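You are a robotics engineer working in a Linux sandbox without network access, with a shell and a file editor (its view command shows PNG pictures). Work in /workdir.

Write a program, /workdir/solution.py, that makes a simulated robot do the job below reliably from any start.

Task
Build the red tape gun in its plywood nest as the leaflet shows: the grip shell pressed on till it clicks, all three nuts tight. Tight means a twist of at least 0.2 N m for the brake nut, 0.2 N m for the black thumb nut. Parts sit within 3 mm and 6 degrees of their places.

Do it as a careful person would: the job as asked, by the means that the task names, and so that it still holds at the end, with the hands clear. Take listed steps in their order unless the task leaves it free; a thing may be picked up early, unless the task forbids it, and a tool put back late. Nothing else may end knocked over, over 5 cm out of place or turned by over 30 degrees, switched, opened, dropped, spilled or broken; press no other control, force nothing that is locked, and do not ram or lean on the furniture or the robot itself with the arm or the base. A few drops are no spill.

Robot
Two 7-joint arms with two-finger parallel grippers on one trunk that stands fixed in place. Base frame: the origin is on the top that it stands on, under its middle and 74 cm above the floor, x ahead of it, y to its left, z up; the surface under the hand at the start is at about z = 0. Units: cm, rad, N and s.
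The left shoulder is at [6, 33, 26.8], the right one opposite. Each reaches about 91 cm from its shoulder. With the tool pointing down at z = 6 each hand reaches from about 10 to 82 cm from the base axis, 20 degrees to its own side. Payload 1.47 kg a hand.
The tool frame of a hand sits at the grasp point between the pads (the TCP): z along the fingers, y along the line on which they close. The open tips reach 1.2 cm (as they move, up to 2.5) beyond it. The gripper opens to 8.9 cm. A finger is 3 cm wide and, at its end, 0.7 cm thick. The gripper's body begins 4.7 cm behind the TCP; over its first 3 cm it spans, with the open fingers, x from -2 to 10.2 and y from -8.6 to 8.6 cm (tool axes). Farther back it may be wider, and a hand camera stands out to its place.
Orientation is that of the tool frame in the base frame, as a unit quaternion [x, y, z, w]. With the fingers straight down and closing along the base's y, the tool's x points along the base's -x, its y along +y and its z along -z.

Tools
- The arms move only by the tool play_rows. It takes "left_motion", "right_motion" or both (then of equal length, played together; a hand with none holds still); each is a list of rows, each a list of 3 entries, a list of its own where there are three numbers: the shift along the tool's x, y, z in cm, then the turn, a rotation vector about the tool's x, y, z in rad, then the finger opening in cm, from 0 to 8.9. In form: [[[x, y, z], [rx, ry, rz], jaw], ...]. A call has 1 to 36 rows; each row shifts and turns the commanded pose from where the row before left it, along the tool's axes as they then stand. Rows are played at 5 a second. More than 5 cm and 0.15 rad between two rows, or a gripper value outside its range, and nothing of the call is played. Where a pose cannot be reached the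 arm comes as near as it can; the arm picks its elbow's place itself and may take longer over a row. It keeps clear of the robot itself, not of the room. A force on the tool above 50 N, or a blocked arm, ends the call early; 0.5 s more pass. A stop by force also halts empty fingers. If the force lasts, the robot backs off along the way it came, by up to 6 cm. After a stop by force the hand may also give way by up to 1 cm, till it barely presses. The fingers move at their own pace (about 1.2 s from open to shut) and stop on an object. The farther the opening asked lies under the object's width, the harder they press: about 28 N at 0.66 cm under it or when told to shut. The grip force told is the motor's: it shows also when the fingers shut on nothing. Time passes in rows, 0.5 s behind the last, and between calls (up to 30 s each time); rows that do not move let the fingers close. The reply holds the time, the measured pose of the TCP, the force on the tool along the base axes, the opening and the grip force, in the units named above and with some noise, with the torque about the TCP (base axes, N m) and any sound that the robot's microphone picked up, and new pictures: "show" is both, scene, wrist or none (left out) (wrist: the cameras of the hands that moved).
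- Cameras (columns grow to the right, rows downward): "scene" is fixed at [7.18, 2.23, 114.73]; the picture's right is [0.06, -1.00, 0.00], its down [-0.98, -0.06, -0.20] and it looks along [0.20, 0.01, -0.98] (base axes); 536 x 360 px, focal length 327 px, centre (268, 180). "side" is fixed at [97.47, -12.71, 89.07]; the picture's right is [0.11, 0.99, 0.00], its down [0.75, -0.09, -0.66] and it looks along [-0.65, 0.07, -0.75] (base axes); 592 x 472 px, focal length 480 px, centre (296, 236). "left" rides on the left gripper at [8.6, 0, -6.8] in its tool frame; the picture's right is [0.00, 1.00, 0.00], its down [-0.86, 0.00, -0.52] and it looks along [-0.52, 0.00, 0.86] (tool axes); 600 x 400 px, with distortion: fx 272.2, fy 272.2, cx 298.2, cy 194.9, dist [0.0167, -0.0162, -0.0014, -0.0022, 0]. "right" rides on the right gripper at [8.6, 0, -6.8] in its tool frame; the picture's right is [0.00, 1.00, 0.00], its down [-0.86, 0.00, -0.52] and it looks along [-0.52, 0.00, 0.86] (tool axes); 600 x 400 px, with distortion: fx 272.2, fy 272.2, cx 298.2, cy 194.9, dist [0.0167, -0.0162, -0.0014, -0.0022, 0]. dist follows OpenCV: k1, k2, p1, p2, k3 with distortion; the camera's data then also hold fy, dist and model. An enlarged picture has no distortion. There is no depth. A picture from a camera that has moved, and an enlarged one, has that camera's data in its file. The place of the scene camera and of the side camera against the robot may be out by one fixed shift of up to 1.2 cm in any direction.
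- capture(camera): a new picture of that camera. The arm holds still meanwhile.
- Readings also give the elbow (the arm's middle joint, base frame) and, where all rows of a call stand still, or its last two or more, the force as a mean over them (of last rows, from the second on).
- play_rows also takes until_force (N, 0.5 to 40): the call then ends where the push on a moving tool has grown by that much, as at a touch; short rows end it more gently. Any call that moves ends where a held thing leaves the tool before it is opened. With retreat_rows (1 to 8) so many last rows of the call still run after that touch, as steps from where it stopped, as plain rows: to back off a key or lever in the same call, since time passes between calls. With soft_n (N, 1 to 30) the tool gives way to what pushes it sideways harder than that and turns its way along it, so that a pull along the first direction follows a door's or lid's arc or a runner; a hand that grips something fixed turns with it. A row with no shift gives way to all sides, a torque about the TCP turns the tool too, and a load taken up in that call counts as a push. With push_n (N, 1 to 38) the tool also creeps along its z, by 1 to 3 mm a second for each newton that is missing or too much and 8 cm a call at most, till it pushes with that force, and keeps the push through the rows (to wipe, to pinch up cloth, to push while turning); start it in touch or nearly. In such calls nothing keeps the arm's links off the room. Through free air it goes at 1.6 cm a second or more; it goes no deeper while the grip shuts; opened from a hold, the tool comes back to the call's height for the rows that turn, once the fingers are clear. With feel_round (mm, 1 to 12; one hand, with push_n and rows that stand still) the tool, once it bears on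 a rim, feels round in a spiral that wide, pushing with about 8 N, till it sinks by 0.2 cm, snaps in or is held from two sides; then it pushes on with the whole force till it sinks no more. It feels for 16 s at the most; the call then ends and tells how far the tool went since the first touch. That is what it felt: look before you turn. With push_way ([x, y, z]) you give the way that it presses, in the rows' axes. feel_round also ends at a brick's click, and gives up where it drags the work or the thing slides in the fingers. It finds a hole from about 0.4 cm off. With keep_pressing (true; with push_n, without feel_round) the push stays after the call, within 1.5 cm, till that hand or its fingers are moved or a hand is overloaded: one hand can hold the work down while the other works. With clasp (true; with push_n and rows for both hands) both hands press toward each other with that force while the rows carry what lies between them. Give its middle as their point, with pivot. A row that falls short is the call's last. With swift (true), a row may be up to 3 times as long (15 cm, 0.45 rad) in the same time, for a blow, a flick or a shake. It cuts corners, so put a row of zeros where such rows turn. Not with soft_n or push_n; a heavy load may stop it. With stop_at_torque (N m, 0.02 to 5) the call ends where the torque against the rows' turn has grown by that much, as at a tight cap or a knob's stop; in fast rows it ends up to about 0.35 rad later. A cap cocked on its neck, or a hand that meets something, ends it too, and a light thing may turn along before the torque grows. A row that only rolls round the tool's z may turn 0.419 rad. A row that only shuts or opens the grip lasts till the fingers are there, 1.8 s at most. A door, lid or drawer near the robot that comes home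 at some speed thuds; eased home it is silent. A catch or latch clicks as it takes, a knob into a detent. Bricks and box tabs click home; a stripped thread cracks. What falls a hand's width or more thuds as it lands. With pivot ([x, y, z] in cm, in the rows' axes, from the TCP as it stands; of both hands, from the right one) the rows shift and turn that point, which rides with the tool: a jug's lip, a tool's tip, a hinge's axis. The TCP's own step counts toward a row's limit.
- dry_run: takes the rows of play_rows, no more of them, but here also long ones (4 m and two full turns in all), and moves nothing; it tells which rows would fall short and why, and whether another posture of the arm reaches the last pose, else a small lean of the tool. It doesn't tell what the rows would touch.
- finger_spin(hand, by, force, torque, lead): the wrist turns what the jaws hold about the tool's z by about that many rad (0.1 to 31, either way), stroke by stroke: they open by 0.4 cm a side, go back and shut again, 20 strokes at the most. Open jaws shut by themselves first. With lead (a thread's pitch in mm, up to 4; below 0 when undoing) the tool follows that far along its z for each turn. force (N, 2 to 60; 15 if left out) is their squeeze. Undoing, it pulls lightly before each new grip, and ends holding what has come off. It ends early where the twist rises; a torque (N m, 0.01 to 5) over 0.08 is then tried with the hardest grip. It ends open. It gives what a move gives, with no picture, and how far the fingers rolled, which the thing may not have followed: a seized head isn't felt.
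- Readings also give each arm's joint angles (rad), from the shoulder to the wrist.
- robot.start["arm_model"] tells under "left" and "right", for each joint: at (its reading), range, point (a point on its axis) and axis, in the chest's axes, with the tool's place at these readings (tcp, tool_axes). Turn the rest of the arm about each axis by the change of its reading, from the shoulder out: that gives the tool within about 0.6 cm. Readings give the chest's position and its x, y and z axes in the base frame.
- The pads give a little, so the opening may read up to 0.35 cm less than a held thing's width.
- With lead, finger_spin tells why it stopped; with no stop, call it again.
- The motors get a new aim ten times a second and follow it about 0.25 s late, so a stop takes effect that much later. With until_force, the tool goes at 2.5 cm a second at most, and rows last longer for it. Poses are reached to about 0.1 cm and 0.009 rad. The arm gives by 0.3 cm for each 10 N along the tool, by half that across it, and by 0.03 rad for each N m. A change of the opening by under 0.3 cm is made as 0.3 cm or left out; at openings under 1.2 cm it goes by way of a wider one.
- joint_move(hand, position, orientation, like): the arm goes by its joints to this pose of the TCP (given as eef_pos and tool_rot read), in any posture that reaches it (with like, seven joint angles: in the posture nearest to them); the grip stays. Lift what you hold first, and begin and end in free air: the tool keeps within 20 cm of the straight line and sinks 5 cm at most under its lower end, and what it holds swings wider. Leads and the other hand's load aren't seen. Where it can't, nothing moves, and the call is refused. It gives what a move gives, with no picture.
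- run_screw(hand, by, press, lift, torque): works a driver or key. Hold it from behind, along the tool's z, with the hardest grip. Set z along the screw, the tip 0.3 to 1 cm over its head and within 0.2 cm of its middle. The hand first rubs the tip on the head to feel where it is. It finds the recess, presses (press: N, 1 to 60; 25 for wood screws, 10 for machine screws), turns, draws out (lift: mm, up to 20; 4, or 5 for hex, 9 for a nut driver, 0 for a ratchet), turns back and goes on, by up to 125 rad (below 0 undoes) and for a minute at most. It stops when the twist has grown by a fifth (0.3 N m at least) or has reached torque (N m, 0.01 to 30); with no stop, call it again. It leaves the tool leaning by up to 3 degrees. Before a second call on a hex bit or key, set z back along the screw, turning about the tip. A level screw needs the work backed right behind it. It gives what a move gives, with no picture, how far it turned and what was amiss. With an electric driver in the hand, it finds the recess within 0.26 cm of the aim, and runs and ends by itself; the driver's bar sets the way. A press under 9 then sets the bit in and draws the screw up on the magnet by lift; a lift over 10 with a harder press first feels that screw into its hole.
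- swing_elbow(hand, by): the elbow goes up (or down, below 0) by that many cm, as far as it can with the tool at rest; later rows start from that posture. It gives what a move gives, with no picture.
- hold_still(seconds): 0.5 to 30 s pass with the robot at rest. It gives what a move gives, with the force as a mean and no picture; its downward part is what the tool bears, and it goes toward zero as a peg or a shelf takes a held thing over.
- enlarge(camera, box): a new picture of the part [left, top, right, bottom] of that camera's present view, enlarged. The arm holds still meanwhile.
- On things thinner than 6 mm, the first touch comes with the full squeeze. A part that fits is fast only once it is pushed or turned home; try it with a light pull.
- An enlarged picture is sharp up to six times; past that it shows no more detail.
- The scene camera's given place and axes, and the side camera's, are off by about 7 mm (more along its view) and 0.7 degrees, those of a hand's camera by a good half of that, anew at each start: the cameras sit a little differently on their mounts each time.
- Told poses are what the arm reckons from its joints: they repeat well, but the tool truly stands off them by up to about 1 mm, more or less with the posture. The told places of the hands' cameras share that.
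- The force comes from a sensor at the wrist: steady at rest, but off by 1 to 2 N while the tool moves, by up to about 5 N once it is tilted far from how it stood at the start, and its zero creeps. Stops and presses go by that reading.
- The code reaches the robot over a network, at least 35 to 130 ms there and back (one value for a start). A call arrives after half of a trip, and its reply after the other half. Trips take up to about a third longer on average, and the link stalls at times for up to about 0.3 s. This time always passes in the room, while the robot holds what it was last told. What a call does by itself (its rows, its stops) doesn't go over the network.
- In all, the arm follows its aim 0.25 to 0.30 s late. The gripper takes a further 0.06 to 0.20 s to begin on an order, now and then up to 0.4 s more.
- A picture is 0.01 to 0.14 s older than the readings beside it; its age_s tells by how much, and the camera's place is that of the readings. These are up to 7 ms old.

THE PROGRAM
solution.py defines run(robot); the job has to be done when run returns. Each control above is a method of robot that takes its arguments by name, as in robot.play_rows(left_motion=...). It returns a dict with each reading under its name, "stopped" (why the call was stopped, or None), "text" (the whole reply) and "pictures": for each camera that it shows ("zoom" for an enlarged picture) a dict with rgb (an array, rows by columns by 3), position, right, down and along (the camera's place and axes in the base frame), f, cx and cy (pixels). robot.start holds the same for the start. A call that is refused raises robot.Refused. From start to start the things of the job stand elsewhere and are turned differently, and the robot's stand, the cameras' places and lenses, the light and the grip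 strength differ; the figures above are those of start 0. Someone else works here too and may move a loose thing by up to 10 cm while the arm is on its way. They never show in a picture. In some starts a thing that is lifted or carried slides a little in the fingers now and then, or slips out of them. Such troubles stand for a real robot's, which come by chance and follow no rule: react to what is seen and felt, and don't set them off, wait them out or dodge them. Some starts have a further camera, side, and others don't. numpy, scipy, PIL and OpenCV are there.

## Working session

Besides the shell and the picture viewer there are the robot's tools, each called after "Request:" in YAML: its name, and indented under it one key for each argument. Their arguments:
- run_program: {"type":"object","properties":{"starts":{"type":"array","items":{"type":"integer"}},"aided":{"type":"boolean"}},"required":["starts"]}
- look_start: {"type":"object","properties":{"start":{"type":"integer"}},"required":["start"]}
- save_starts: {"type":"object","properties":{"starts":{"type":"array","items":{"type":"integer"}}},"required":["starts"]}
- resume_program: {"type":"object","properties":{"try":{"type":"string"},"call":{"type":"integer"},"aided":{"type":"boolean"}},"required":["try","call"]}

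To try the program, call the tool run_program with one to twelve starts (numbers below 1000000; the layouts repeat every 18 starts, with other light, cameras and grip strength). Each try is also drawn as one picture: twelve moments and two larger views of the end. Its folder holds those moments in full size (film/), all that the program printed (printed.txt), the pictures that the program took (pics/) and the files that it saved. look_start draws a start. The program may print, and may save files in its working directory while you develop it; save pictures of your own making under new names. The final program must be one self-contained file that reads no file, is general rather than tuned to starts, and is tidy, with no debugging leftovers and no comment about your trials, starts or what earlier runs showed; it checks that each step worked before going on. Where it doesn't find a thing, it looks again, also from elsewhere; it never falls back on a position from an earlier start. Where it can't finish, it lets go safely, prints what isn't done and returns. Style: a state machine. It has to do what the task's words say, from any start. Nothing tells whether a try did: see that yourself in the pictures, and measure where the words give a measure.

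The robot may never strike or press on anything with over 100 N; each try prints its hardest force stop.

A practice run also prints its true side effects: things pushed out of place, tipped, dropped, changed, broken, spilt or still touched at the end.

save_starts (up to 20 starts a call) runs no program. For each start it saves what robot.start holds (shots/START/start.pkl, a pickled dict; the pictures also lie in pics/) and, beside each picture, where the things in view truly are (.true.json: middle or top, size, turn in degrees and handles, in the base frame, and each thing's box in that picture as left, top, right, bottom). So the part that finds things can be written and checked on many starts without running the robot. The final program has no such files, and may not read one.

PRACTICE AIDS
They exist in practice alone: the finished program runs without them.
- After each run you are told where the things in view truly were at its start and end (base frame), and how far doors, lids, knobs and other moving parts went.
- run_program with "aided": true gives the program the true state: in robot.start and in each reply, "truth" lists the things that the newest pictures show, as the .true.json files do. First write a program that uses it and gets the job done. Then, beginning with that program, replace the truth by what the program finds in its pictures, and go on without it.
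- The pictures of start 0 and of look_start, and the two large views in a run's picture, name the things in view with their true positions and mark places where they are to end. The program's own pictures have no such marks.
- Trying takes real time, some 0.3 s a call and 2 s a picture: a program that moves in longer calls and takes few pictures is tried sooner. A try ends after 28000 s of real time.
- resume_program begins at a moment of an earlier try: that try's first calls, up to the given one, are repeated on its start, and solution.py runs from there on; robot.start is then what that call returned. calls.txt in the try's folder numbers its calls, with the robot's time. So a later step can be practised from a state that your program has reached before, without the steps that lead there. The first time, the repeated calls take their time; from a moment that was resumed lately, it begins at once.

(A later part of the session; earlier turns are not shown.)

```bash
cd /workdir && cat dev/src/40_arm.py dev/src/50_bench.py dev/src/55_grasp.py
```

```text
# ---------------------------------------------------------------- the arms

OPEN = 8.9
CAMERA_MOUNT = shift(8.66, 0.0, -6.77) @ turn(y=-0.5436) @ turn(z=math.pi / 2)
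ROWS_PER_CALL = 36
WIND_OFFSET = 0.25
SHOULDER_HEIGHT, WRIST_SPAN = 26.8, 24.5


class Trouble(Exception):
    """Something did not go as planned; the text says what."""


def fingertip(opening):
    """How far the tips reach beyond the TCP."""
    return float(np.interp(opening, (0.0, 2.6, 3.6, 5.0, 7.0, OPEN), (2.5, 2.52, 2.46, 2.31, 1.89, 1.23)))


@functools.lru_cache(maxsize=None)
def gripper(opening, with_camera=True):
    """The gripper at this opening, in the tool's axes."""
    tip, half, shape = fingertip(opening), opening / 2, Shape()
    finger = ((1.5, 0.0, 0.7, 4.0, 0.0), (0.9, 0.7, 1.25, 4.0, 0.85), (1.5, 0.1, 1.5, 5.2, 3.8),
              (1.1, 0.5, 4.15, 10.0, 5.2))
    for side, (wide, inner, outer, back, front) in itertools.product((-1, 1), finger):
        outline = rectangle(-wide, wide, *sorted((side * (half + inner), side * (half + outer))))
        shape.block(outline, tip - back, tip - front)
    shape.block(rectangle(-2.4, 2.4, -5.0, 5.0), -8.0, -4.4)
    if with_camera:
        shape.block(rectangle(2.0, 11.5, -2.3, 2.3), -12.0, -5.6).block(rectangle(-5.6, 4.0, -5.0, 5.0), -17.0, -7.8)
    return Kind("gripper", shape)


def pointing_down(position, toward):
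    """The tool pose with the fingers straight down and the camera on the side of the heading toward."""
    return shift(*position) @ turn(z=toward) @ turn(x=math.pi)


class Arm:
    """One arm with its gripper and its camera."""

    def __init__(self, robot, hand):
        self.robot, self.hand = robot, hand
        self.side = 1 if hand == "left" else -1
        self.shoulder = np.array([6.0, 33.0 * self.side])
        self.lens = robot.start["pictures"][hand]
        self.mount = CAMERA_MOUNT
        self.calibrated = False
        self.jaw = OPEN
        self.load, self.hold = None, None
        self.heard = []
        self.read(robot.start)

    def read(self, reply):
        rotation = Rotation.from_quat(reply[f"{self.hand}_tool_rot"]).as_matrix()
        self.tool = self.aim = pose(rotation, reply[f"{self.hand}_eef_pos"])
        self.heard += [reply["heard"]] if "heard" in reply else []
        self.width = reply[f"{self.hand}_gripper_width"]
        self.force = np.array(reply[f"{self.hand}_force"])
        self.wrist_joint = reply[f"{self.hand}_joint angles"][6]
        self.elbow_height = reply[f"{self.hand}_elbow"][2]
        if self.load:
            self.load.where = self.tool @ self.hold
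        return reply

    def polar(self, tool):
        """A pose as radius and bearing from the shoulder, height, and the angle of the last joint."""
        x, y = tool[:2, 3] - self.shoulder
        bearing = math.atan2(y, x)
        wind = wrap(self.side * (heading(tool) - bearing) + WIND_OFFSET)
        return np.array([math.hypot(x, y), bearing, tool[2, 3], wind])

    def discomfort(self, tool):
        """How far (cm) a pose has the wrist nearer to the shoulder, or farther from it, than suits the arm."""
        span = np.linalg.norm(place(tool, (0.0, 0.0, -WRIST_SPAN)) - (*self.shoulder, SHOULDER_HEIGHT))
        return max(0.0, 24.0 - span, span - 64.0)

    def arc(self, target, height, inside=None):
        """Waypoints up to height, round the shoulder (by way of the radius inside) and down to target."""
        start, end = self.polar(self.tool), self.polar(target)
        start[3] = self.wrist_joint + wrap(start[3] - self.wrist_joint)
        start[2], end[2] = max(start[2], height), max(end[2], height)
        tilts = [turn(z=-heading(tool)) @ pose(tool[:3, :3]) for tool in (self.tool, target)]
        count = math.ceil(max(1.0, abs(end[1] - start[1]) / 0.3, abs(end[3] - start[3]) / 0.8, 5 * bool(inside)))
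        waypoints = []
        for share in np.linspace(0, 1, count + 1):
            radius, bearing, z, wind = start + share * (end - start)
            if inside and 0 < share < 1:
                radius = inside
            position = self.shoulder + radius * np.array([math.cos(bearing), math.sin(bearing)])
            yaw = bearing + self.side * (wind - WIND_OFFSET)
            waypoints.append(shift(*position, z) @ turn(z=yaw) @ blend(*tilts, share))
        return waypoints + [target]

    def rows(self, poses):
        return [[place(inverse(a), b[:3, 3]).tolist(), rotation_between(a, b).tolist(), self.jaw]
                for a, b in zip([self.aim] + poses, poses)]

    def reaches(self, waypoints):
        try:
            reply = self.robot.dry_run(**{f"{self.hand}_motion": self.rows(waypoints)})
        except self.robot.Refused:
            return False
        return not any("fall short" in key for key in reply)

    def play(self, poses, **options):
        """One row to each pose; gives why the call ended early, if it did.

        Rows are relative to the arm's aim, which is not told. It is kept here, and drawn toward the measured
        pose while nothing pushes the hand off it.
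        """
        rows = {f"{self.hand}_motion": self.rows(poses)}
        stopped = self.read(self.robot.play_rows(**rows, show="none", **options))["stopped"]
        if not stopped and np.linalg.norm(self.force) > 3.0:
            self.aim = poses[-1]
        elif not stopped and distance(self.tool, poses[-1]) < 0.2:
            self.aim = blend(poses[-1], self.tool, 0.3)
        return stopped

    def follow(self, waypoints, step=4.0, **options):
        """Move through the waypoints by at most step a row; gives why the move ended early, if it did."""
        poses = in_steps([self.aim] + waypoints, step, 0.14)
        poses += poses[-1:]
        for first in range(0, len(poses), ROWS_PER_CALL):
            stopped = self.play(poses[first:first + ROWS_PER_CALL], **options)
            if stopped:
                return stopped
        return None

    def move(self, waypoints, step=4.0):
        """Follow waypoints on which nothing is expected to be in the way."""
        stopped = self.follow(waypoints, step)
        if stopped:
            raise Trouble(f"the {self.hand} arm was stopped on its way: {stopped}")

    def rise(self, height):
        self.move([shift(z=height) @ self.tool], step=1.5)

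    def raise_elbow(self):
        if self.elbow_height < 54.0:
            self.read(self.robot.swing_elbow(hand=self.hand, by=56.0 - self.elbow_height))

    def set_jaw(self, opening):
        self.jaw = float(np.clip(opening, 0.0, OPEN))
        self.play([self.aim] * 2)

    def picture(self, points):
        """An enlarged picture that takes in the points."""
        local = place(inverse(self.tool @ self.mount), points)
        pixels = [self.lens["cx"], self.lens["cy"]] + self.lens["f"] * local[:, :2] / np.maximum(local[:, 2:], 1.0)
        size = np.array(self.lens["rgb"].shape[1::-1], float)
        low, high = np.clip(pixels.min(0), 0, size), np.clip(pixels.max(0), 0, size)
        half = size / 2 * np.clip(((high - low) / size).max(), 1 / 6, 0.999)
        middle = np.clip((low + high) / 2, half, size - half)
        box = np.r_[middle - half, middle + half]
        return self.robot.enlarge(camera=self.hand, box=box.tolist())["pictures"]["zoom"]


# ---------------------------------------------------------------- the bench: known things, and moves among them

CRUISE_HEIGHT, HIGH_HEIGHT = 18.0, 36.0
FOREARM_RADIUS = 5.5


def robot_stand():
    """The camera pole and the feet of the arms."""
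    pole = Kind("pole", Shape(1.0).block(ring((0, 0), 5.3), 0.0, 6.0).block(ring((0, 0), 2.3, 8), 6.0, 60.0))
    foot = Kind("arm foot", Shape(1.0).block(ring((0, 0), 6.4), 0.0, 30.0))
    return [Thing(pole, pose()), Thing(foot, shift(6.0, 33.0)), Thing(foot, shift(6.0, -33.0))]


class Bench:
    def __init__(self, robot):
        self.arms = [Arm(robot, hand) for hand in ("left", "right")]
        self.stand = robot_stand()
        self.things = list(self.stand)
        self.working = None

    def clearance(self, mover, skip=()):
        """No more than the least gap between a thing and the others."""
        least, back = math.inf, inverse(mover.where)
        for thing in self.things:
            apart = np.linalg.norm(thing.centre - mover.centre) - thing.kind.radius - mover.kind.radius
            if thing not in skip and apart < 2.0:
                relative, own, other = back @ thing.where, mover.kind.shape, thing.kind.shape
                least = min(least, own.gap(place(relative, other.skin)).min(),
                            other.gap(place(inverse(relative), own.corners)).min())
        return least

    def room(self, arm, tool, opening, skip=()):
        """The least gap between the things and the hand or the forearm, with the tool at this pose."""
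        inward = unit(np.r_[arm.shoulder - tool[:2, 3], 0.0])
        wrist = place(tool, (0.0, 0.0, -WRIST_SPAN))
        joints = np.array([place(tool, (0.0, 0.0, -19.0))] + [wrist + span * inward for span in (0, 7, 14)])
        forearm = min((thing.kind.shape.gap(place(inverse(thing.where), joints)).min()
                       for thing in self.things if thing not in self.stand), default=math.inf)
        hand = Thing(gripper(round(opening, 1)), tool)
        return min(forearm - FOREARM_RADIUS, hand.corners[:, 2].min(), self.clearance(hand, (arm.load, *skip)))

    def is_free(self, arm, waypoints):
        for tool in in_steps(waypoints, 3.0, 0.3):
            if self.room(arm, tool, arm.jaw) < 1.0:
                return False
            if arm.load and self.clearance(Thing(arm.load.kind, tool @ arm.hold), (arm.load,)) < 0.8:
                return False
        return True

    def route(self, arm, target, then=()):
        """Waypoints to target that keep clear of everything and from where the poses then are in reach."""
        for height, inside in ((CRUISE_HEIGHT, None), (CRUISE_HEIGHT, 30.0), (CRUISE_HEIGHT, 42.0),
                               (HIGH_HEIGHT, None)):
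            waypoints = arm.arc(target, height, inside)
            if self.is_free(arm, waypoints[:-1]) and arm.reaches(waypoints + list(then)):
                return waypoints
        return None

    def travel(self, arm, target, then=()):
        """Go to target if there is a way, and from there to the poses then."""
        self.call_on(arm)
        waypoints = self.route(arm, target, then)
        if waypoints is None:
            return False
        arm.move(waypoints, step=3.0 if arm.load else 4.5)
        return True

    def park(self, arm):
        """Take an arm high up and out to its own side."""
        for radius, bearing in ((44.0, 1.2), (44.0, 0.9), (36.0, 0.6)):
            bearing *= arm.side
            position = arm.shoulder + radius * np.array([math.cos(bearing), math.sin(bearing)])
            waypoints = self.route(arm, pointing_down((*position, HIGH_HEIGHT), bearing - 1.6 * arm.side))
            if waypoints and not arm.follow(waypoints, step=4.5):
                return arm.raise_elbow()
        raise Trouble(f"the {arm.hand} arm found no way to its rest")

    def call_on(self, arm):
        """Make room for an arm to work."""
        if self.working is not arm:
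            self.park(next(other for other in self.arms if other is not arm))
            self.working = arm

    def by_nearness(self, *points):
        """The arms, the one first that has the points in easier reach."""
        def effort(arm):
            radii = [np.linalg.norm(point[:2] - arm.shoulder) for point in points]
            return max(max(radius - 45.0, 2 * (30.0 - radius)) for radius in radii) - 6.0 * (arm is self.working)
        return sorted(self.arms, key=effort)

    def view(self, arm, points):
        """A view of the points from where the arm is."""
        hand = Thing(gripper(round(arm.width, 1), with_camera=False), arm.tool)
        return View(arm.picture(points), arm.tool @ arm.mount, hand, self.things)

    def look(self, arm, points, height, toward, best_slant=0.38):
        """A view of the points from about the heading toward, with the TCP height above them, or None."""
        middle, options = points.mean(0), []
        others = [thing for thing in self.things if thing.kind.radius > 12.0 and thing.kind is not FRAME]
        for slant, aside in itertools.product((0.38, 0.52, 0.66), np.arange(-6, 6) * FULL_TURN / 12):
            way = np.array([math.cos(toward + aside), math.sin(toward + aside), 0.0])
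            offset = (height - arm.mount[2, 3]) * math.tan(slant) - arm.mount[0, 3]
            tool = pointing_down(middle + height * UP + offset * way, toward + aside)
            radius, _, _, wind = arm.polar(tool)
            hidden = 1.0 - in_sight(np.vstack([points, middle]) + 2.5 * UP, place(tool, arm.mount[:3, 3]), others).mean()
            if 14.0 < radius < 76.0 and abs(wind) < 2.9:
                stretch = max(0.0, 24.0 - radius, radius - 66.0) / 5
                options.append((abs(aside) + 3 * abs(slant - best_slant) + 3 * hidden + stretch, tool))
        options = (tool for _, tool in sorted(options, key=lambda option: option[0])
                   if self.room(arm, tool, arm.jaw) > 1.5)
        for tool in itertools.islice(options, 5):
            if self.travel(arm, tool):
                return self.view(arm, points)
        return None

    def look_with_either(self, points, height, toward, best_slant=0.38):
        for arm in self.by_nearness(points.mean(0)):
            view = self.look(arm, points, height, toward, best_slant)
            if view:
                return [view]
        return []

    def free_spots(self, arm, area, radius, near):
        """Spots on the table with room for a thing of this radius, the handiest for the arm first."""
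        xs, ys = (np.arange(low, high, 3.0) for low, high in zip(*area))
        spots = np.array([(x, y, 0.5) for x in xs for y in ys])
        gaps = np.min([thing.kind.shape.gap(place(inverse(thing.where), spots)) for thing in self.things], axis=0)
        costs = np.abs(np.linalg.norm(spots[:, :2] - arm.shoulder, axis=1) - 40.0)
        costs += 0.3 * np.linalg.norm(spots - near, axis=1) - 2.0 * np.minimum(gaps, radius + 7.0)
        return [spots[index] * [1, 1, 0] for index in np.argsort(costs) if gaps[index] > radius + 2.0]


# ---------------------------------------------------------------- where the hand takes a part, and where it lets go

TILTS = ((0.0,), (0.3, -0.3), (0.8, -0.8), (0.6, -0.6), (1.0, -1.0))
STEEPEST = 1.02
RELEASE_PLAY = 0.7
MOST_DROP = 2.4


@dataclass
class Pick:
    grip: Grip
    tilt: float
    tool: np.ndarray
    hold: np.ndarray

    @property
    def opening(self):
        return min(OPEN, self.grip.width + self.grip.play)

    @property
    def is_final(self):
        """Whether the part can go from this grasp straight to its seat."""
        return self.tilt == 0.0 and self.grip.exact


@dataclass
class Landing:
    """A part's pose at rest, and how far above it the fingers have to let go."""
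    where: np.ndarray
    drop: float


def grasp_of(grip, tilt):
    """The tool's pose in the part's axes."""
    axes = np.c_[np.cross(UP, grip.across), grip.across, -UP]
    return pose(axes, grip.centre) @ turn(y=tilt) @ shift(z=grip.depth - fingertip(grip.width))


def slope(tool):
    """How far the fingers are from pointing straight down."""
    return math.pi - lean(tool)


def is_likely_in_reach(arm, tool):
    return abs(arm.polar(tool)[3]) < 2.85 and arm.discomfort(tool) < 7.0


def least_lift(bench, arm, tool, opening, margin, most, skip=()):
    """How far the hand has to stay above this pose to keep the margin there and on its way up, or None."""
    lift = 0.0
    while lift <= most:
        short = margin - bench.room(arm, shift(z=lift) @ tool, opening, skip)
        if short <= 0.0:
            above = (bench.room(arm, shift(z=lift + rise) @ tool, opening, skip) for rise in (1.0, 2.5, 5.0, 9.0))
            return lift if all(room >= margin for room in above) else None
        lift += max(0.04, short)
    return None


def strain(bench, arm, tool, opening, skip=()):
    """What speaks against a pose of the hand: a wound-up wrist, a hard reach, and things close by."""
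    tight = 0.6 - min(0.6, bench.room(arm, shift(z=0.6) @ tool, opening, skip))
    return 0.15 * abs(arm.polar(tool)[3]) ** 2 + 0.5 * arm.discomfort(tool) + 6.0 * tight


def picks(bench, arm, part, tilts):
    """The ways in which the arm might take a part with one of these tilts, the best first."""
    kind, options = part.kind, []
    flipped = part.where @ shift(*kind.middle) @ turn(x=math.pi) @ shift(*-kind.middle)
    for where, grip, tilt in itertools.product([part.where] + kind.two_way * [flipped], kind.grips, tilts):
        tool = where @ grasp_of(grip, tilt)
        if slope(tool) > STEEPEST or abs(tool[2, 1]) > 0.22 or not is_likely_in_reach(arm, tool):
            continue
        pick = Pick(grip, tilt, tool, None)
        most = grip.depth * math.cos(slope(tool)) + 1.5 * math.sin(slope(tool)) - 0.17
        most += 2 * kind.middle[2] - grip.centre[2] if lean(where) < 0.1 else -0.1
        lifts = [least_lift(bench, arm, tool, pick.opening, 0.1, most),
                 least_lift(bench, arm, tool, grip.width, 0.1, most, (part,))]
        if None not in lifts:
            pick.tool = shift(z=max(lifts)) @ tool
            pick.hold = inverse(pick.tool) @ where
            cost = strain(bench, arm, pick.tool, pick.opening, (part,)) + max(lifts) + 0.3 * grip.width
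            options.append((cost + 3 * abs(tool[2, 1]), pick))
    return [pick for _, pick in sorted(options, key=lambda option: option[0])]


def landings(bench, arm, part, grip, hold, rests, most_drop):
    """The rests in which the arm might leave a part that it holds in this way, the best first."""
    opening, options = min(OPEN, grip.width + RELEASE_PLAY), []
    for where in rests:
        tool = where @ inverse(hold)
        if is_likely_in_reach(arm, tool):
            drop = least_lift(bench, arm, tool, opening, 0.17, most_drop, (part,))
            if drop is not None:
                cost = drop + strain(bench, arm, shift(z=drop) @ tool, opening, (part,))
                options.append((cost, Landing(where, drop)))
    return [landing for _, landing in sorted(options, key=lambda option: option[0])]


def turned_alike(kind, where):
    """The poses that look like this one."""
    period = kind.period if kind.period > 1.0 else FULL_TURN / 24
    return [where @ turn(z=angle) for angle in np.arange(0.0, FULL_TURN - 0.01, period)]
```

```bash
cd /workdir && cat dev/src/60_finder.py dev/src/70_job.py
```

```text
# ---------------------------------------------------------------- finding things on the bench

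SIDEWAYS = 49.0
SURE, LIKELY, CONFIRMED = 0.55, 0.22, 0.45
SEARCH_ORDER = (PLATE, ROLL, HUB, WIPER, PAD, BRAKE_NUT, WASHER, THUMB_NUT, THUMB_NUT, SHELL, SLEEVE, SLEEVE,
                ROLLER, GUIDE, SPRING)


def patch(centre, half_x, half_y):
    return at_height(rectangle(-half_x, half_x, -half_y, half_y) + centre[:2], 0.0)


class Finder:
    def __init__(self, bench):
        self.bench = bench
        self.frame = self.nest = self.board = None
        self.rounds = 0

    @property
    def area(self):
        """Two corners of the part of the table that belongs to this job."""
        middle = self.frame.centre[1]
        return (-6.0, middle - SIDEWAYS), (70.0, middle + SIDEWAYS)

    def add(self, kind, where):
        self.bench.things.append(Thing(kind, where))
        return self.bench.things[-1]

    def find_frame(self):
        for middle, toward in ((10.0, math.pi), (-25.0, math.pi), (45.0, math.pi), (10.0, 0.0)):
            views = self.bench.look_with_either(patch(np.array([32.0, middle]), 18.0, 42.0), 42.0, toward)
            trials = []
            for seed in seeds_for(FRAME, views, ((0.0, -80.0), (70.0, 80.0)), 5):
                _, where = best_pose(FRAME, shift(-5.5, -1.5), views, seed, 4.0, 0.5)
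                trials.append(fit(FRAME, where, views, (1, 1, 0.02, 0.002, 0.002, 0.05), (0.5, 0.3, 0.2, 0.12)))
            where, score = max(trials, key=lambda trial: trial[1], default=(None, 0.0))
            if score > 0.38:
                self.frame, self.nest = self.add(FRAME, where), self.add(NEST, where)
                return
        raise Trouble("the red frame was not found")

    def calibrate(self, arm):
        """Learn from the frame how the camera really sits on the hand."""
        stations = ((math.pi, 24.0, 0.38), (math.pi / 2, 26.0, 0.66), (0.0, 17.0, 0.38), (-math.pi / 2, 26.0, 0.66),
                    (math.pi, 13.0, 0.52))
        views = [self.bench.look(arm, self.frame.corners, height, toward, slant) for toward, height, slant in stations]
        views = [view for view in views if view]
        if len(views) < 3:
            raise Trouble(f"the {arm.hand} camera got too few views of the frame")
        mount, where, score = calibrate(views, self.frame.where, arm.mount)
        if score < 0.4:
            raise Trouble(f"the {arm.hand} camera's views of the frame do not agree")
        arm.mount, arm.calibrated = mount, True
        self.frame.where = self.nest.where = shift(*where[:2, 3]) @ turn(z=heading(where))

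    def survey(self):
        """Views of the whole area, each spot from two sides; every further round takes other sides."""
        cells = []
        for across, (ahead, toward) in itertools.product((-32.0, 0.0, 32.0), ((8, 0.0), (32, math.pi), (56, math.pi))):
            centre = np.array([ahead, self.frame.centre[1] + across])
            outward = math.copysign(1.0, across + 1.0)
            second = {8: -outward, 32: 0.0, 56: 2.0 * outward}[ahead]
            arm = self.bench.by_nearness(np.maximum(centre, (20.0, -math.inf)))[0]
            cells += [(arm is not self.bench.working, arm, centre, side + 1.3 * self.rounds) for side in (toward, second)]
        self.rounds += 1
        views = []
        for _, first, centre, toward in sorted(cells, key=lambda cell: cell[0]):
            arms = sorted(self.bench.arms, key=lambda arm: arm is not first)
            tries = (self.bench.look(arm, patch(centre, 13.0, 17.0), 32.0, toward) for arm in arms)
            views += itertools.islice(filter(None, tries), 1)
        return views

    def find_fixtures(self, views):
        """The leaflet and the peg board, which the arms have to keep clear of."""
        trials, rest = [], LEAFLET.resting(math.pi / 2)
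        for across in (-12.0, 0.0, 12.0):
            seed = place(self.frame.where, (30.0, 6.8 + across, 0.0))
            yaws = heading(self.frame.where) + np.arange(-0.3, 0.31, 0.04)
            _, where = best_pose(LEAFLET, rest, views, seed, 8.0, 0.7, yaws)
            trials.append(fit(LEAFLET, where, views, (1, 1, 0.05, 0.01, 0.01, 0.05), (0.8, 0.5, 0.3, 0.2, 0.1)))
        leaflet, leaflet_score = max(trials, key=lambda trial: trial[1])
        if leaflet_score < 0.4:
            raise Trouble("the leaflet was not found")
        leaflet = self.add(LEAFLET, leaflet)
        trials = []
        for seed in seeds_for(BOARD, views, self.area, 4):
            near = [view for view in views if view.contains(view.project(seed), -50)]
            _, where = best_pose(BOARD, BOARD.resting(), near, seed, 5.0, 0.7)
            trials += [fit(BOARD, where @ turn(z=angle), near, STANDING, (0.6, 0.4, 0.2, 0.1, 0.07))
                       for angle in (0.0, math.pi)]
        board, board_score = max(trials, key=lambda trial: trial[1], default=(None, 0.0))
        if board_score < 0.4:
            self.bench.things.remove(leaflet)
            raise Trouble("the peg board was not found")
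        self.board = self.add(BOARD, board)

    def rests_at(self, kind, seed, tilts):
        """The ways in which a kind can rest near seed: on the table, on a board or on what it is supplied on."""
        floors = {0.0, kind.perch}
        for thing, top in ((self.board, BOARD_TOP), (self.nest, NEST_TOP)):
            gap = thing.kind.shape.gap(place(inverse(thing.where), [seed + 0.5 * UP]))[0]
            if gap < 2.0:
                floors.add(top)
        return [kind.resting(tilt, floor) for floor in sorted(floors) for tilt in tilts]

    def is_vacant(self, kind, where):
        """Whether a thing's middle would be outside all known things."""
        middle = place(where, [kind.middle])
        return all(thing.kind.shape.gap(place(inverse(thing.where), middle))[0] > 0 for thing in self.bench.things)

    def match(self, kind, views, seed, tilts):
        score, where = find_at(kind, views, seed, self.rests_at(kind, seed, tilts))
        return (score, where) if score > LIKELY and self.is_vacant(kind, where) else (0.0, None)

    def confirm(self, kind, where):
        """A candidate's score and pose after a close look from two sides."""
        middle, views = place(where, kind.middle), []
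        points = middle + np.vstack([np.eye(3), -np.eye(3)]) * (kind.radius + 1.5)
        for toward in (math.pi, 0.9):
            views += self.bench.look_with_either(points, 15.0, toward, 0.52)
        return max((self.match(kind, views, middle * [1, 1, 0], (tilt,)) for tilt in (0.0, *kind.tilts)),
                   key=lambda trial: trial[0])

    def search(self, kind, views, area):
        """Find one more thing of a kind in the views and add it to the bench; doubtful ones get a close look."""
        seeds = [place(self.board.where, (x, y, 0.0)) for x in (-8.3, 8.3) for y in (-5.9, 5.9) if kind in (PAD, WASHER)]
        seeds += seeds_for(kind, views, area, 10)
        for tilts, count in (((0.0,), len(seeds)), (kind.tilts, 4 if kind.tilts else 0)):
            doubtful = []
            for seed in seeds[:count]:
                score, where = self.match(kind, views, seed, tilts)
                if score > SURE and lean(where) < 0.05:
                    return self.add(kind, where)
                doubtful += [(score, where)] * (where is not None)
            for _, where in sorted(doubtful, key=lambda trial: -trial[0])[:3]:
                score, where = self.confirm(kind, where)
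                if score > CONFIRMED:
                    return self.add(kind, where)
        return None


# ---------------------------------------------------------------- the job, as a state machine

HOVER = 7.0
MOST_TROUBLES = 3
IN_HAND = (0.12, 0.04, 0.04, 0.008, 0.02, 0.015)
SLID_IN_HAND = (0.6, 0.06, 0.6, 0.02, 0.25, 0.03)
IN_POCKET = (0.1, 0.1, 0.02, 0.002, 0.002, 0.008)
ON_SEAT = (0.08, 0.08, 0.3, 0.02, 0.02, 0.03)
SNAP_FORCE, NUDGE_FORCE, NUT_TORQUE = 46.0, 8.0, 0.32


@dataclass
class Step:
    """A part's seat in the frame's axes and the height of its underside when it first meets the frame.

    straddle is the opening at which the fingertips can press on the part; a nut has a pitch (mm).
    """
    kind: Kind
    seat: np.ndarray
    entry: float
    straddle: float = 0.0
    pitch: float = 0.0


def on_pins(pins, height):
    return shift(*pins[0], height) @ turn(z=math.atan2(*np.subtract(pins[1], pins[0])[::-1]))


STEPS = (
    Step(SHELL, shift(*GRIP_MIDDLE, GRIP_TOP + 0.05), 3.5),
    Step(WIPER, on_pins(WIPER_PINS, NEST_TOP - 0.05), THIN_PIN_TOP),
    Step(GUIDE, on_pins(GUIDE_PINS, FRAME_TOP), THIN_PIN_TOP),
    Step(ROLLER, shift(*ROLLER_PIN, FRAME_TOP), ROLLER_PIN_TOP, 1.2),
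    *(Step(SLEEVE, shift(*post, FRAME_TOP), POST_TOP, 0.9) for post in POSTS),
    Step(PLATE, shift(*ROLLER_PIN, 6.4), POST_TOP, 1.5),
    *(Step(THUMB_NUT, shift(*post, 6.7), POST_TOP, pitch=1.0) for post in POSTS),
    Step(PAD, shift(*SPINDLE, FRAME_TOP), SPINDLE_TOP, 1.5),
    Step(HUB, shift(*SPINDLE, 1.6), SPINDLE_TOP, 1.3),
    Step(ROLL, shift(*SPINDLE, 1.75), 4.55, 7.7),
    Step(SPRING, shift(*SPINDLE, 5.6), SPINDLE_TOP, 1.05),
    Step(WASHER, shift(*SPINDLE, 6.8), SPINDLE_TOP, 1.2),
    Step(BRAKE_NUT, shift(*SPINDLE, 7.2), SPINDLE_TOP, pitch=1.25),
)


def around(thing, margin):
    return np.vstack([thing.corners + margin * way for way in (*np.eye(3), *-np.eye(3))])


class Job:
    """Each state is a method that gives the next state."""

    def __init__(self, robot):
        self.robot, self.bench = robot, Bench(robot)
        self.finder = Finder(self.bench)
        self.loose, self.done, self.troubles = [], 0, 0
        self.part = self.arm = self.pick = self.landing = None

    @property
    def step(self):
        return STEPS[self.done]

    @property
    def frame(self):
        return self.finder.frame

    def start(self):
        for arm in self.bench.arms:
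            arm.follow([shift(-3.0, 0.0, HIGH_HEIGHT - arm.tool[2, 3]) @ arm.tool])
        return self.find_frame

    def find_frame(self):
        self.finder.find_frame()
        return self.calibrate

    def calibrate(self):
        for arm in self.bench.by_nearness(self.frame.centre):
            if not arm.calibrated:
                self.finder.calibrate(arm)
        return self.take_stock

    def take_stock(self):
        views = self.finder.survey()
        self.finder.find_fixtures(views)
        missing = list(SEARCH_ORDER)
        while True:
            for kind in list(missing):
                part = self.finder.search(kind, views, self.finder.area)
                if part:
                    missing.remove(kind)
                    self.loose.append(part)
                    if kind is PLATE:
                        self.finder.add(PLATE_REST, shift(z=-PLATE.perch) @ part.where)
            if not missing or self.finder.rounds >= 3:
                return self.choose_part
            views = self.finder.survey()

    def choose_part(self):
        if self.done == len(STEPS):
            return self.finish
        self.part = next((part for part in self.loose if part.kind is self.step.kind), None)
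        return self.approach if self.part else self.seek

    def seek(self):
        kind, finder = self.step.kind, self.finder
        lost, self.part = self.part, None
        if lost:
            self.loose.remove(lost)
            self.bench.things.remove(lost)
            views = []
            for toward in (math.pi, 1.0, -1.0):
                views += self.bench.look_with_either(patch(lost.centre, 14.0, 14.0), 26.0, toward)
            self.part = finder.search(kind, views, (lost.centre[:2] - 15.0, lost.centre[:2] + 15.0))
        self.part = self.part or finder.search(kind, finder.survey(), finder.area)
        if not self.part:
            raise Trouble(f"the {kind.name} was not found")
        self.loose.append(self.part)
        return self.approach

    def seatings(self, arm, pick):
        rests = turned_alike(self.step.kind, self.frame.where @ self.step.seat)
        return landings(self.bench, arm, self.part, pick.grip, pick.hold, rests, MOST_DROP)

    def approach(self):
        """Go above the part, if possible for a grasp from which it can go straight to its seat."""
        bench, part = self.bench, self.part
        for direct, tilts in ((True, TILTS[0]), *((False, tilts) for tilts in TILTS)):
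            for arm in bench.by_nearness(part.centre, self.frame.centre):
                options = (pick for pick in picks(bench, arm, part, tilts)
                           if not direct or (pick.is_final and self.seatings(arm, pick)))
                for pick in itertools.islice(options, 4):
                    bench.call_on(arm)
                    arm.jaw = pick.opening
                    if bench.travel(arm, shift(z=HOVER) @ pick.tool, [pick.tool]):
                        self.arm, self.pick = arm, pick
                        return self.locate
        raise Trouble(f"no hand can take the {part.kind.name}")

    def sight_part(self, blurs):
        """Fit the loose part to a new picture; false if it is not where it was."""
        part = self.part
        view = self.bench.view(self.arm, around(part, 1.2))
        where, score = fit(part.kind, part.where, [view], STANDING if lean(part.where) < 0.01 else LOOSE, blurs)
        if score > 0.3:
            part.where = where
        return score > 0.3

    def locate(self):
        arm, part = self.arm, self.part
        for rise in (None, self.clear_height()):
            if rise:
                arm.move([shift(z=rise) @ self.pick.tool])
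            if not self.sight_part((0.3, 0.2, 0.1, 0.05, 0.03)):
                return self.seek
            options = [pick for pick in picks(self.bench, arm, part, (self.pick.tilt,))
                       if pick.grip.width == self.pick.grip.width and angle_between(pick.tool, arm.tool) < 0.14]
            if not options:
                return self.approach
            self.pick = options[0]
        return self.grasp

    def clear_height(self):
        """How far above its grasp the hand's tips are clear of the part."""
        tips = Thing(gripper(round(self.pick.opening, 1)), self.pick.tool).corners[:, 2].min()
        return self.part.corners[:, 2].max() + 1.0 - tips

    def grasp(self):
        arm, part, pick = self.arm, self.part, self.pick
        arm.move([shift(z=self.clear_height() - 0.5) @ pick.tool])
        if arm.follow([pick.tool], step=0.4, until_force=5.0):
            raise Trouble(f"the fingers met something on their way to the {part.kind.name}")
        missed = place(inverse(arm.tool), pick.tool[:3, 3])
        pick.hold = shift(missed[0], 0.0, missed[2]) @ pick.hold
        arm.set_jaw(0.0)
        self.check_grip()
        arm.heard.clear()
        arm.load, arm.hold = part, pick.hold
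        arm.rise(HOVER)
        return self.carry

    def carry(self):
        arm = self.arm
        for landing in self.seatings(arm, self.pick)[:6] if self.pick.is_final else ():
            tool = landing.where @ inverse(arm.hold)
            hover = shift(z=self.step.entry + 2.0 - self.step.seat[2, 3]) @ tool
            if self.bench.travel(arm, hover, [shift(z=landing.drop) @ tool]):
                self.landing = Landing(inverse(self.frame.where) @ landing.where, landing.drop)
                return self.align
        return self.set_down

    def set_down(self):
        """Stand the part upright on a free spot, to take it anew."""
        arm, part = self.arm, self.part
        (_, right), (_, left) = self.finder.area
        area = (14.0, right + 6.0), (58.0, left - 6.0)
        for spot in self.bench.free_spots(arm, area, part.kind.radius, self.frame.centre)[:12]:
            rests = [shift(*spot) @ turn(z=yaw) @ part.kind.resting() for yaw in np.arange(16) * FULL_TURN / 16]
            for landing in landings(self.bench, arm, part, self.pick.grip, arm.hold, rests, 0.7)[:2]:
                tool = shift(z=landing.drop) @ landing.where @ inverse(arm.hold)
                if self.bench.travel(arm, shift(z=2.0) @ tool, [tool]):
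                    arm.follow([shift(z=-0.05) @ tool], step=0.3, until_force=4.0)
                    self.release()
                    part.where = landing.where
                    return self.approach
        raise Trouble(f"there is no free spot for the {part.kind.name}")

    def release(self):
        self.arm.load = None
        self.arm.set_jaw(self.pick.grip.width + RELEASE_PLAY)
        self.arm.rise(HOVER)

    def tool_for(self, underside):
        """The tool's pose that has the part over its seat with its underside at this height."""
        where = self.frame.where @ self.landing.where
        return shift(z=underside - where[2, 3]) @ where @ inverse(self.arm.hold)

    def check_grip(self):
        if not -0.45 < self.arm.width - self.pick.grip.width < 0.25:
            raise Trouble(f"the {self.part.kind.name} is not between the fingers")

    def measure(self):
        """See how the part lies in the hand and how the frame lies in its pocket."""
        self.check_grip()
        arm, part = self.arm, self.part
        close = self.bench.view(arm, np.vstack([around(part, 0.8), part.corners - 2.0 * UP]))
        wide = self.bench.view(arm, self.frame.corners)
        expected = arm.tool @ self.pick.hold
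        where, score = fit(part.kind, expected, [close], IN_HAND, (0.12, 0.07, 0.04, 0.025), arm.tool)
        slid, better = fit(part.kind, expected, [close], SLID_IN_HAND, (0.4, 0.25, 0.12, 0.07, 0.04, 0.025), arm.tool)
        if better > score + 0.08:
            where = slid
            self.pick.hold = inverse(arm.tool) @ slid
        arm.hold, part.where = inverse(arm.tool) @ where, where
        self.frame.where, _ = fit(FRAME, self.finder.nest.where, [close, wide], IN_POCKET, (0.12, 0.07, 0.04))

    def align(self):
        arm, entry = self.arm, self.step.entry
        self.measure()
        arm.move([self.tool_for(entry + 1.2)])
        arm.move([self.tool_for(entry + 0.7)])
        self.measure()
        arm.move([self.tool_for(entry + 0.3)])
        return self.engage

    def sink(self, underside, step, force):
        """Lower the part toward this height till it meets something; gives the height reached."""
        self.arm.follow([self.tool_for(underside)], step=step, until_force=force)
        self.check_grip()
        return self.part.where[2, 3]

    def engage(self):
        step = self.step
        if self.sink(max(step.seat[2, 3], step.entry - 0.7), 0.15, 4.0) > step.entry - 0.25:
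            raise Trouble(f"the {step.kind.name} did not go on")
        return self.lower

    def lower(self):
        step = self.step
        rest = step.seat[2, 3] + (0.55 if step.pitch else self.landing.drop)
        for _ in range(4):
            reached = self.sink(rest, 0.3, 5.0)
            if reached < rest + (0.35 if step.kind is not SHELL else 0.5):
                break
            self.arm.move([self.tool_for(min(step.entry - 0.2, reached + 0.3))])
        return self.tighten if step.pitch else self.let_go

    def tighten(self):
        arm, step, grip = self.arm, self.step, self.pick.grip
        arm.load = None
        arm.set_jaw(grip.width + 1.2)
        tcp = place(self.frame.where @ step.seat, grasp_of(grip, 0.0)[:3, 3])
        for above in (0.6, 0.4, 0.35, 0.35, 0.35, 0.35):
            arm.move([pointing_down(tcp + above * UP, heading(arm.tool))])
            reply = arm.read(self.robot.finger_spin(hand=arm.hand, by=20.0, force=20.0, torque=NUT_TORQUE,
                                                    lead=step.pitch))
            print("   spin", reply["fingers rolled"], reply["stopped"], (arm.tool[:3, 3] - tcp).round(2))
            if "rose to the torque" in (reply["stopped"] or ""):
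                return self.let_go
        raise Trouble(f"the {step.kind.name} does not get tight")

    def let_go(self):
        self.release()
        self.part.where = self.frame.where @ self.landing.where
        return self.press if self.step.kind is SHELL else self.inspect

    def press(self):
        """Press the part home with the fingertips: the shell till it snaps, any other part lightly."""
        arm, part, step = self.arm, self.part, self.step
        arm.set_jaw(step.straddle)
        top = self.frame.where @ self.landing.where @ shift(z=2 * part.kind.middle[2])
        tool = pointing_down(top[:3, 3] + fingertip(step.straddle) * UP, heading(arm.tool))
        lift = least_lift(self.bench, arm, tool, step.straddle, 0.05, 6.0, (part,)) or 0.0
        arm.move([shift(z=part.where[2, 3] - step.seat[2, 3] + 1.5) @ tool])
        if step.kind is not SHELL:
            arm.follow([shift(z=lift) @ tool], step=0.2, until_force=NUDGE_FORCE)
        else:
            arm.follow([tool], step=0.2, until_force=5.0)
            for _ in range(12):
                if "snap" in arm.heard or arm.force[2] > SNAP_FORCE:
                    break
                deeper = min(0.3, 0.035 * (SNAP_FORCE + 1.5 - arm.force[2]))
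                arm.play([shift(*(0.01 * arm.force[:2]), -deeper) @ arm.aim] * 3)
                print("   press", (arm.tool[2, 3] - tool[2, 3]).round(2), arm.force)
        arm.move([shift(z=HOVER) @ tool], step=1.5)
        if step.kind is SHELL and "snap" not in arm.heard:
            raise Trouble("the grip shell did not click")
        return self.inspect

    def inspect(self):
        arm, part, step = self.arm, self.part, self.step
        seat = self.frame.where @ self.landing.where
        part.where, toward = seat, heading(arm.tool)
        views = [self.bench.look(arm, around(part, 1.5), 9.0 + part.kind.middle[2], toward + aside, 0.66) for aside in (0.0, 1.6)]
        views = [view for view in views if view]
        yaws = (0.0, 0.17, -0.17) if step.pitch else (0.0,)
        trials = [fit(part.kind, seat @ turn(z=yaw), views, ON_SEAT[:5] + (0.2 if step.pitch else 0.03,), (0.2, 0.1, 0.05, 0.03)) for yaw in yaws]
        where, score = max(trials, key=lambda trial: trial[1])
        if score < 0.3 or where[2, 3] > seat[2, 3] + 0.2:
            raise Trouble(f"the {step.kind.name} is not on its seat")
        self.loose.remove(part)
        self.done, self.troubles = self.done + 1, 0
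        return self.choose_part

    def finish(self):
        for arm in self.bench.arms:
            self.bench.park(arm)
        return None

    def recover(self, trouble):
        self.troubles += 1
        if self.troubles > MOST_TROUBLES:
            return None
        arm = self.arm
        if arm.load and abs(arm.width - self.pick.grip.width) < 0.45:
            arm.rise(3.0)
            return self.carry
        arm.load = None
        arm.set_jaw(self.pick.opening)
        arm.rise(HOVER)
        return self.seek
```

```bash
cd /workdir && cat dev/build.py dev/mains/dev.py dev/logger.py dev/rv.py dev/lib.py; cat all_truth.txt | head -40
```

```text
"""build.py -> final; build.py dev [resume=PATH.pkl] [stop=EXPR] [patch=CODE] [recover=0]"""
import sys,glob,os,base64
src=''.join(open(f).read() for f in sorted(glob.glob('/workdir/dev/src/*.py')))
if len(sys.argv)>1:
    o=dict(a.split('=',1) for a in sys.argv[2:])
    res=base64.b64encode(open(glob.glob(o['resume'])[0],'rb').read()).decode() if 'resume' in o else ''
    src+=f"\nRESUME={res!r}\nRECOVER={o.get('recover','1')}\nSTOP=lambda job,name: {o.get('stop','False')}\ndef PATCH(job): {o.get('patch','pass')}\n"
    src+=open('/workdir/dev/logger.py').read()+'\n'+open(f'/workdir/dev/mains/{sys.argv[1]}.py').read()
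compile(src,'solution.py','exec')
open('/workdir/solution.py','w').write(src); print(len(src.splitlines()),'lines')

import pickle, time, io, base64, os, traceback
np.set_printoptions(suppress=True,linewidth=200,precision=3)
G=globals()
class P(pickle.Pickler):
    def persistent_id(s,o):
        if isinstance(o,Logged): return ('robot',)
        if isinstance(o,type) and G.get(o.__name__) is o and o.__module__==Job.__module__: return ('g',o.__name__)
        if isinstance(o,Kind):
            for k,v in G.items():
                if v is o: return ('g',k)
        if isinstance(o,np.ndarray) and o.ndim==3 and o.dtype==np.uint8: return ('z',o.shape)
class U(pickle.Unpickler):
    def persistent_load(s,p): return s.robot if p[0]=='robot' else G[p[1]] if p[0]=='g' else np.zeros(p[1],np.uint8)
NOW={'state':'','n':0,'view':0}
_vi=View.__init__
def _v(self,picture,*a):
    _vi(self,picture,*a); self.raw=picture; self.no=NOW['view']; NOW['view']+=1
    with open('views.pkl','ab') as f:
        pickle.dump(dict(no=self.no,state=NOW['n'],f=picture['f'],cx=picture['cx'],cy=picture['cy'],camera=self.camera,tool=self.hand.where,
                     width=NOW.get('width',8.9)),f)
View.__init__=_v
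_bv=Bench.view
def bv(s,arm,pts): NOW['width']=arm.width; return _bv(s,arm,pts)
Bench.view=bv
_fit=fit
def fit(kind,where,views,spread,blurs=(0.2,0.1,0.05,0.03),axes=None):
    w,sc=_fit(kind,where,views,spread,blurs,axes)
    if NOW['state'] not in QUIET:
        R=np.eye(3) if axes is None else axes[:3,:3]
        d=R.T@(place(w,kind.middle)-place(where,kind.middle)); r=R.T@where[:3,:3]@rotation_between(where,w)
        print(f'   fit {kind.name} v{views[0].no} s={sc:.2f} d={d.round(2)} r={r.round(3)}')
        v=views[0]; im=np.clip(255*(v.raw['rgb']/255.)**0.7,0,255).astype(np.uint8)[:,:,::-1].copy() if not hasattr(v,'im') else v.im
        for u,vv in v.visible_edges(kind.shape,w)[1]: cv2.circle(im,(int(round(u*16)),int(round(vv*16))),10,(0,255,0) if kind is not FRAME else (255,255,0),-1,cv2.LINE_AA,4)
        cv2.putText(im,f"v{v.no} {NOW['state']}",(3,14),0,.5,(0,255,255),1); v.im=im; cv2.imwrite(f'fit_{v.no:03d}.jpg',im)
    return w,sc
QUIET=('find_frame','calibrate','take_stock','seek')
_follow=Arm.follow
def follow(s,wp,step=4.0,**o):
    r=_follow(s,wp,step,**o)
    if NOW['state'] in ('engage','lower','set_down') or r:
        print(f'   mv {s.hand[0]} to z={wp[-1][2,3]:.2f} err={(s.tool[:3,3]-wp[-1][:3,3]).round(2)} rot={(wp[-1][:3,:3]@rotation_between(wp[-1],s.tool)).round(3)} F={s.force} w={s.width} {"TOUCH" if r and "as much as was asked" in r else r or ""}')
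    return r
Arm.follow=follow
_search=Finder.search
def search(s,kind,*a):
    t=time.process_time(); p=_search(s,kind,*a); print('   search',kind.name,p and p.centre.round(1),p and round(lean(p.where),2),round(time.process_time()-t)); return p
Finder.search=search
_conf=Finder.confirm
def conf(s,kind,w):
    r=_conf(s,kind,w); print('   confirm',kind.name,w[:3,3].round(1),round(r[0],2)); return r
Finder.confirm=conf
_cal=calibrate
def calibrate(views,frame,mount):
    m,w,sc=_cal(views,frame,mount); print('   calib',len(views),(inverse(CAMERA_MOUNT)@m)[:3,3].round(2),rotation_between(CAMERA_MOUNT,m).round(3),w[:3,3].round(2),round(heading(w),4),round(sc,2)); return m,w,sc
def run(robot):
    import sys
    out=sys.stdout; sys.stdout=open('out.txt','w')
    try: run2(robot)
    except Exception: traceback.print_exc(file=sys.stdout); print('CRASH')
    sys.stdout.close(); sys.stdout=out
    print(''.join([l[:160].rstrip()+'\n' for l in open('out.txt') if l.startswith(('TROUBLE','CRASH'))][-6:]),'last:',NOW['state'],NOW['n'])
def run2(robot):
    robot=Logged(robot)
    if RESUME:
        u=U(io.BytesIO(base64.b64decode(RESUME))); u.robot=robot; job,name,robot._n=u.load(); state=getattr(job,name)
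        r=robot.hold_still(seconds=0.5)
        PATCH(job)
        for a in job.bench.arms: a.read(r)
    else:
        job=Job(robot); state=job.start
    while state:
        name=state.__name__; NOW['state']=name; NOW['n']=robot._n
        with open(f'st_{robot._n:04d}_{name}.pkl','wb') as f: P(f).dump((job,name,robot._n))
        print(f'[{robot._n} t={robot.t} cpu={time.process_time():.0f}] {name} {job.step.kind.name if job.done<len(STEPS) else ""}',flush=True)
        if STOP(job,name): break
        try: state=state()
        except Trouble as e:
            print('TROUBLE',e)
            if not hasattr(job,'recover') or not RECOVER: break
            state=job.recover(e)

import pickle as _pk
class Logged:
    """dev only: records every call and reply"""
    def __init__(s,robot):
        s._r=robot; s.start=robot.start; s.Refused=robot.Refused; s._f=open('log.pkl','wb'); s._n=0; s.t=0
        s._dump('start',{},robot.start)
    def _dump(s,name,k,r):
        q={a:b for a,b in r.items() if a!='pictures'}
        q['pictures']={c:{a:b for a,b in p.items() if a!='rgb'} for c,p in r.get('pictures',{}).items()}
        q['n']=s._n; s.t=r.get('t',s.t)
        _pk.dump((name,k,q),s._f); s._f.flush()
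    def __getattr__(s,name):
        fn=getattr(s._r,name)
        def call(**k):
            try: r=fn(**k)
            except s.Refused as e:
                s._dump(name,k,{'refused':str(e)}); print('   refused',name,str(e)[:200]); raise
            s._n+=1; s._dump(name,k,r)
            for key in r:
                if 'sound' in key or 'heard' in key: print('   SOUND',key,r[key])
            return r
        return call
exec(open('/workdir/dev/lib.py').read())
import pickle,io
np.set_printoptions(suppress=True,linewidth=200,precision=3)
def rviews(run):
    D=[]; f=open(f'{run}/views.pkl','rb')
    while True:
        try: D.append(pickle.load(f))
        except EOFError: break
    files=sorted(glob.glob(f'{run}/pics/*_zoom.png'),key=lambda f:int(os.path.basename(f).split('_')[0]))
    files=files[len(files)-len(D):]
    for d,fn in zip(D,files): d['file']=fn
    return D
def rview(D,no,things=None,width=8.9):
    d=dict(D[no]); d['rgb']=cv2.imread(d['file'])[:,:,::-1].copy()
    return View(d,d['camera'],Thing(gripper(round(d.get('width',width),1),False),d['tool']),things or [])
class U(pickle.Unpickler):
    def persistent_load(s,p): return None if p[0]=='robot' else globals()[p[1]] if p[0]=='g' else np.zeros(p[1],np.uint8)
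def rstate(run,n,name='*'):
    return U(open(glob.glob(f'{run}/st_{n:04d}_{name}.pkl')[0],'rb')).load()[0]
import sys,glob; sys.path.insert(0,'/workdir/dev')
for _f in sorted(glob.glob('/workdir/dev/src/*.py')): exec(compile(open(_f).read(),_f,'exec'))
from pio import *
from mont import mont
def toolpose(r,h): return pose(Rotation.from_quat(r[h+'_tool_rot']).as_matrix(),r[h+'_eef_pos'])
def canvas(view,up=1):
    im=np.clip(255*(view.rgb/255)**0.75,0,255).astype(np.uint8)[:,:,::-1].copy()
    return cv2.resize(im,None,fx=up,fy=up) if up!=1 else im
def draw(view,shape,where,up=1,im=None,col=(0,255,0)):
    if im is None: im=canvas(view,up)
    _,px,_,_=view.visible_edges(shape,where)
    for u,v in (px+0.5)*up-0.5: cv2.circle(im,(int(round(u*16)),int(round(v*16))),12,col,-1,cv2.LINE_AA,4)
    return im
== start 0 [37.61, 10.93, 30.31] [40.96, -21.55, 30.67] [0.0, 0.01, 26.8] ['scene', 'right', 'left', 'side']
   black thumb nut [15.7, -45.7, 0.8] [2.6, 2.6, 1.5] -65.0 0 {}
   black thumb nut [37.2, -55.4, 0.8] [2.6, 2.6, 1.5] -158.0 0 {}
   blue tape roll [25.2, -52.4, 2.4] [9.3, 9.3, 4.8] -86.0 0 {}
   brake nut [51.0, -50.6, 0.8] [2.6, 2.6, 1.5] -79.0 0 {}
   brake pad [27.5, 23.0, 2.0] [3.6, 3.6, 0.4] -90.0 0 {}
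   brake spring [12.7, -10.4, 0.6] [1.4, 1.4, 1.2] 148.0 0 {}
   brass washer [27.5, 11.2, 2.0] [2.2, 2.2, 0.4] -90.0 0 {}
   grip shell [27.6, -35.7, 0.9] [11.6, 3.4, 1.8] -155.0 0 {}
   peg board [35.8, 17.0, 1.2] [19.0, 23.5, 2.4] -90.0 0 {}
   rubber roller [47.8, -19.3, 2.5] [2.8, 2.8, 5.0] -171.0 0 {}
   side plate [42.0, -35.4, 1.4] [12.0, 7.2, 0.3] -105.0 0 {}
   spacer sleeve [22.2, -1.5, 2.6] [1.3, 1.3, 5.2] -153.0 0 {}
   spacer sleeve [39.5, 29.0, 2.6] [1.3, 1.3, 5.2] 145.0 0 {}
   tape guide [22.2, -7.6, 2.5] [3.6, 3.7, 5.0] 26.0 0 {}
   tape hub [18.5, -22.3, 2.0] [8.6, 8.6, 4.0] 118.0 0 {}
   tape wiper [63.6, 25.7, 2.5] [6.4, 2.8, 5.0] 176.0 0 {}
== start 1 [35.88, 15.71, 32.24] [43.49, -15.74, 26.26] [-0.0, 0.0, 26.81] ['scene', 'right', 'left', 'side']
   black thumb nut [21.9, -34.6, 0.8] [2.6, 2.6, 1.5] -35.0 0 {}
   black thumb nut [47.8, -21.5, 0.8] [2.6, 2.6, 1.5] -60.0 0 {}
   blue tape roll [11.6, -50.3, 2.4] [9.3, 9.3, 4.8] -98.0 0 {}
   brake nut [22.9, -26.6, 0.8] [2.6, 2.6, 1.5] -147.0 0 {}
   brake pad [16.6, 18.2, 2.0] [3.6, 3.6, 0.4] -91.0 0 {}
   brake spring [43.3, 1.4, 0.6] [1.4, 1.4, 1.2] -105.0 0 {}
   brass washer [16.4, 6.4, 2.0] [2.2, 2.2, 0.4] -91.0 0 {}
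   grip shell [33.1, -58.0, 0.9] [11.6, 3.4, 1.8] -81.0 0 {}
   rubber roller [24.8, 2.8, 3.5] [2.8, 2.8, 5.0] -81.0 0 {}
   side plate [44.2, -43.8, 1.4] [12.0, 7.2, 0.3] -96.0 0 {}
   spacer sleeve [39.9, 24.6, 2.6] [1.3, 1.3, 5.2] 43.0 0 {}
   spacer sleeve [41.9, 19.3, 2.6] [1.3, 1.3, 5.2] 94.0 0 {}
   tape guide [30.7, 15.3, 3.5] [3.6, 3.7, 5.0] 130.0 0 {}
   tape gun leaflet [62.3, -11.8, 13.3] [42.0, 19.3, 26.5] -90.0 0 {}
   tape hub [27.0, -44.6, 2.0] [8.6, 8.6, 4.0] 173.0 0 {}
   tape wiper [47.5, 12.1, 2.5] [6.4, 2.8, 5.0] -175.0 0 {}
== start 2 [40.22, 48.5, 33.75] [46.28, 0.52, 29.69] [0.02, 0.01, 26.8] ['scene', 'right', 'left', 'side']
   black thumb nut [23.8, -11.8, 0.8] [2.6, 2.6, 1.5] -27.0 0 {}
   black thumb nut [58.9, -25.3, 0.8] [2.6, 2.6, 1.5] 21.0 0 {}
   blue tape roll [22.6, -35.1, 2.4] [9.3, 9.3, 4.8] -84.0 0 {}
   brake nut [58.6, -20.0, 0.8] [2.6, 2.6, 1.5] -5.0 0 {}
   brake pad [28.7, 36.9, 2.0] [3.6, 3.6, 0.4] -91.0 0 {}
```

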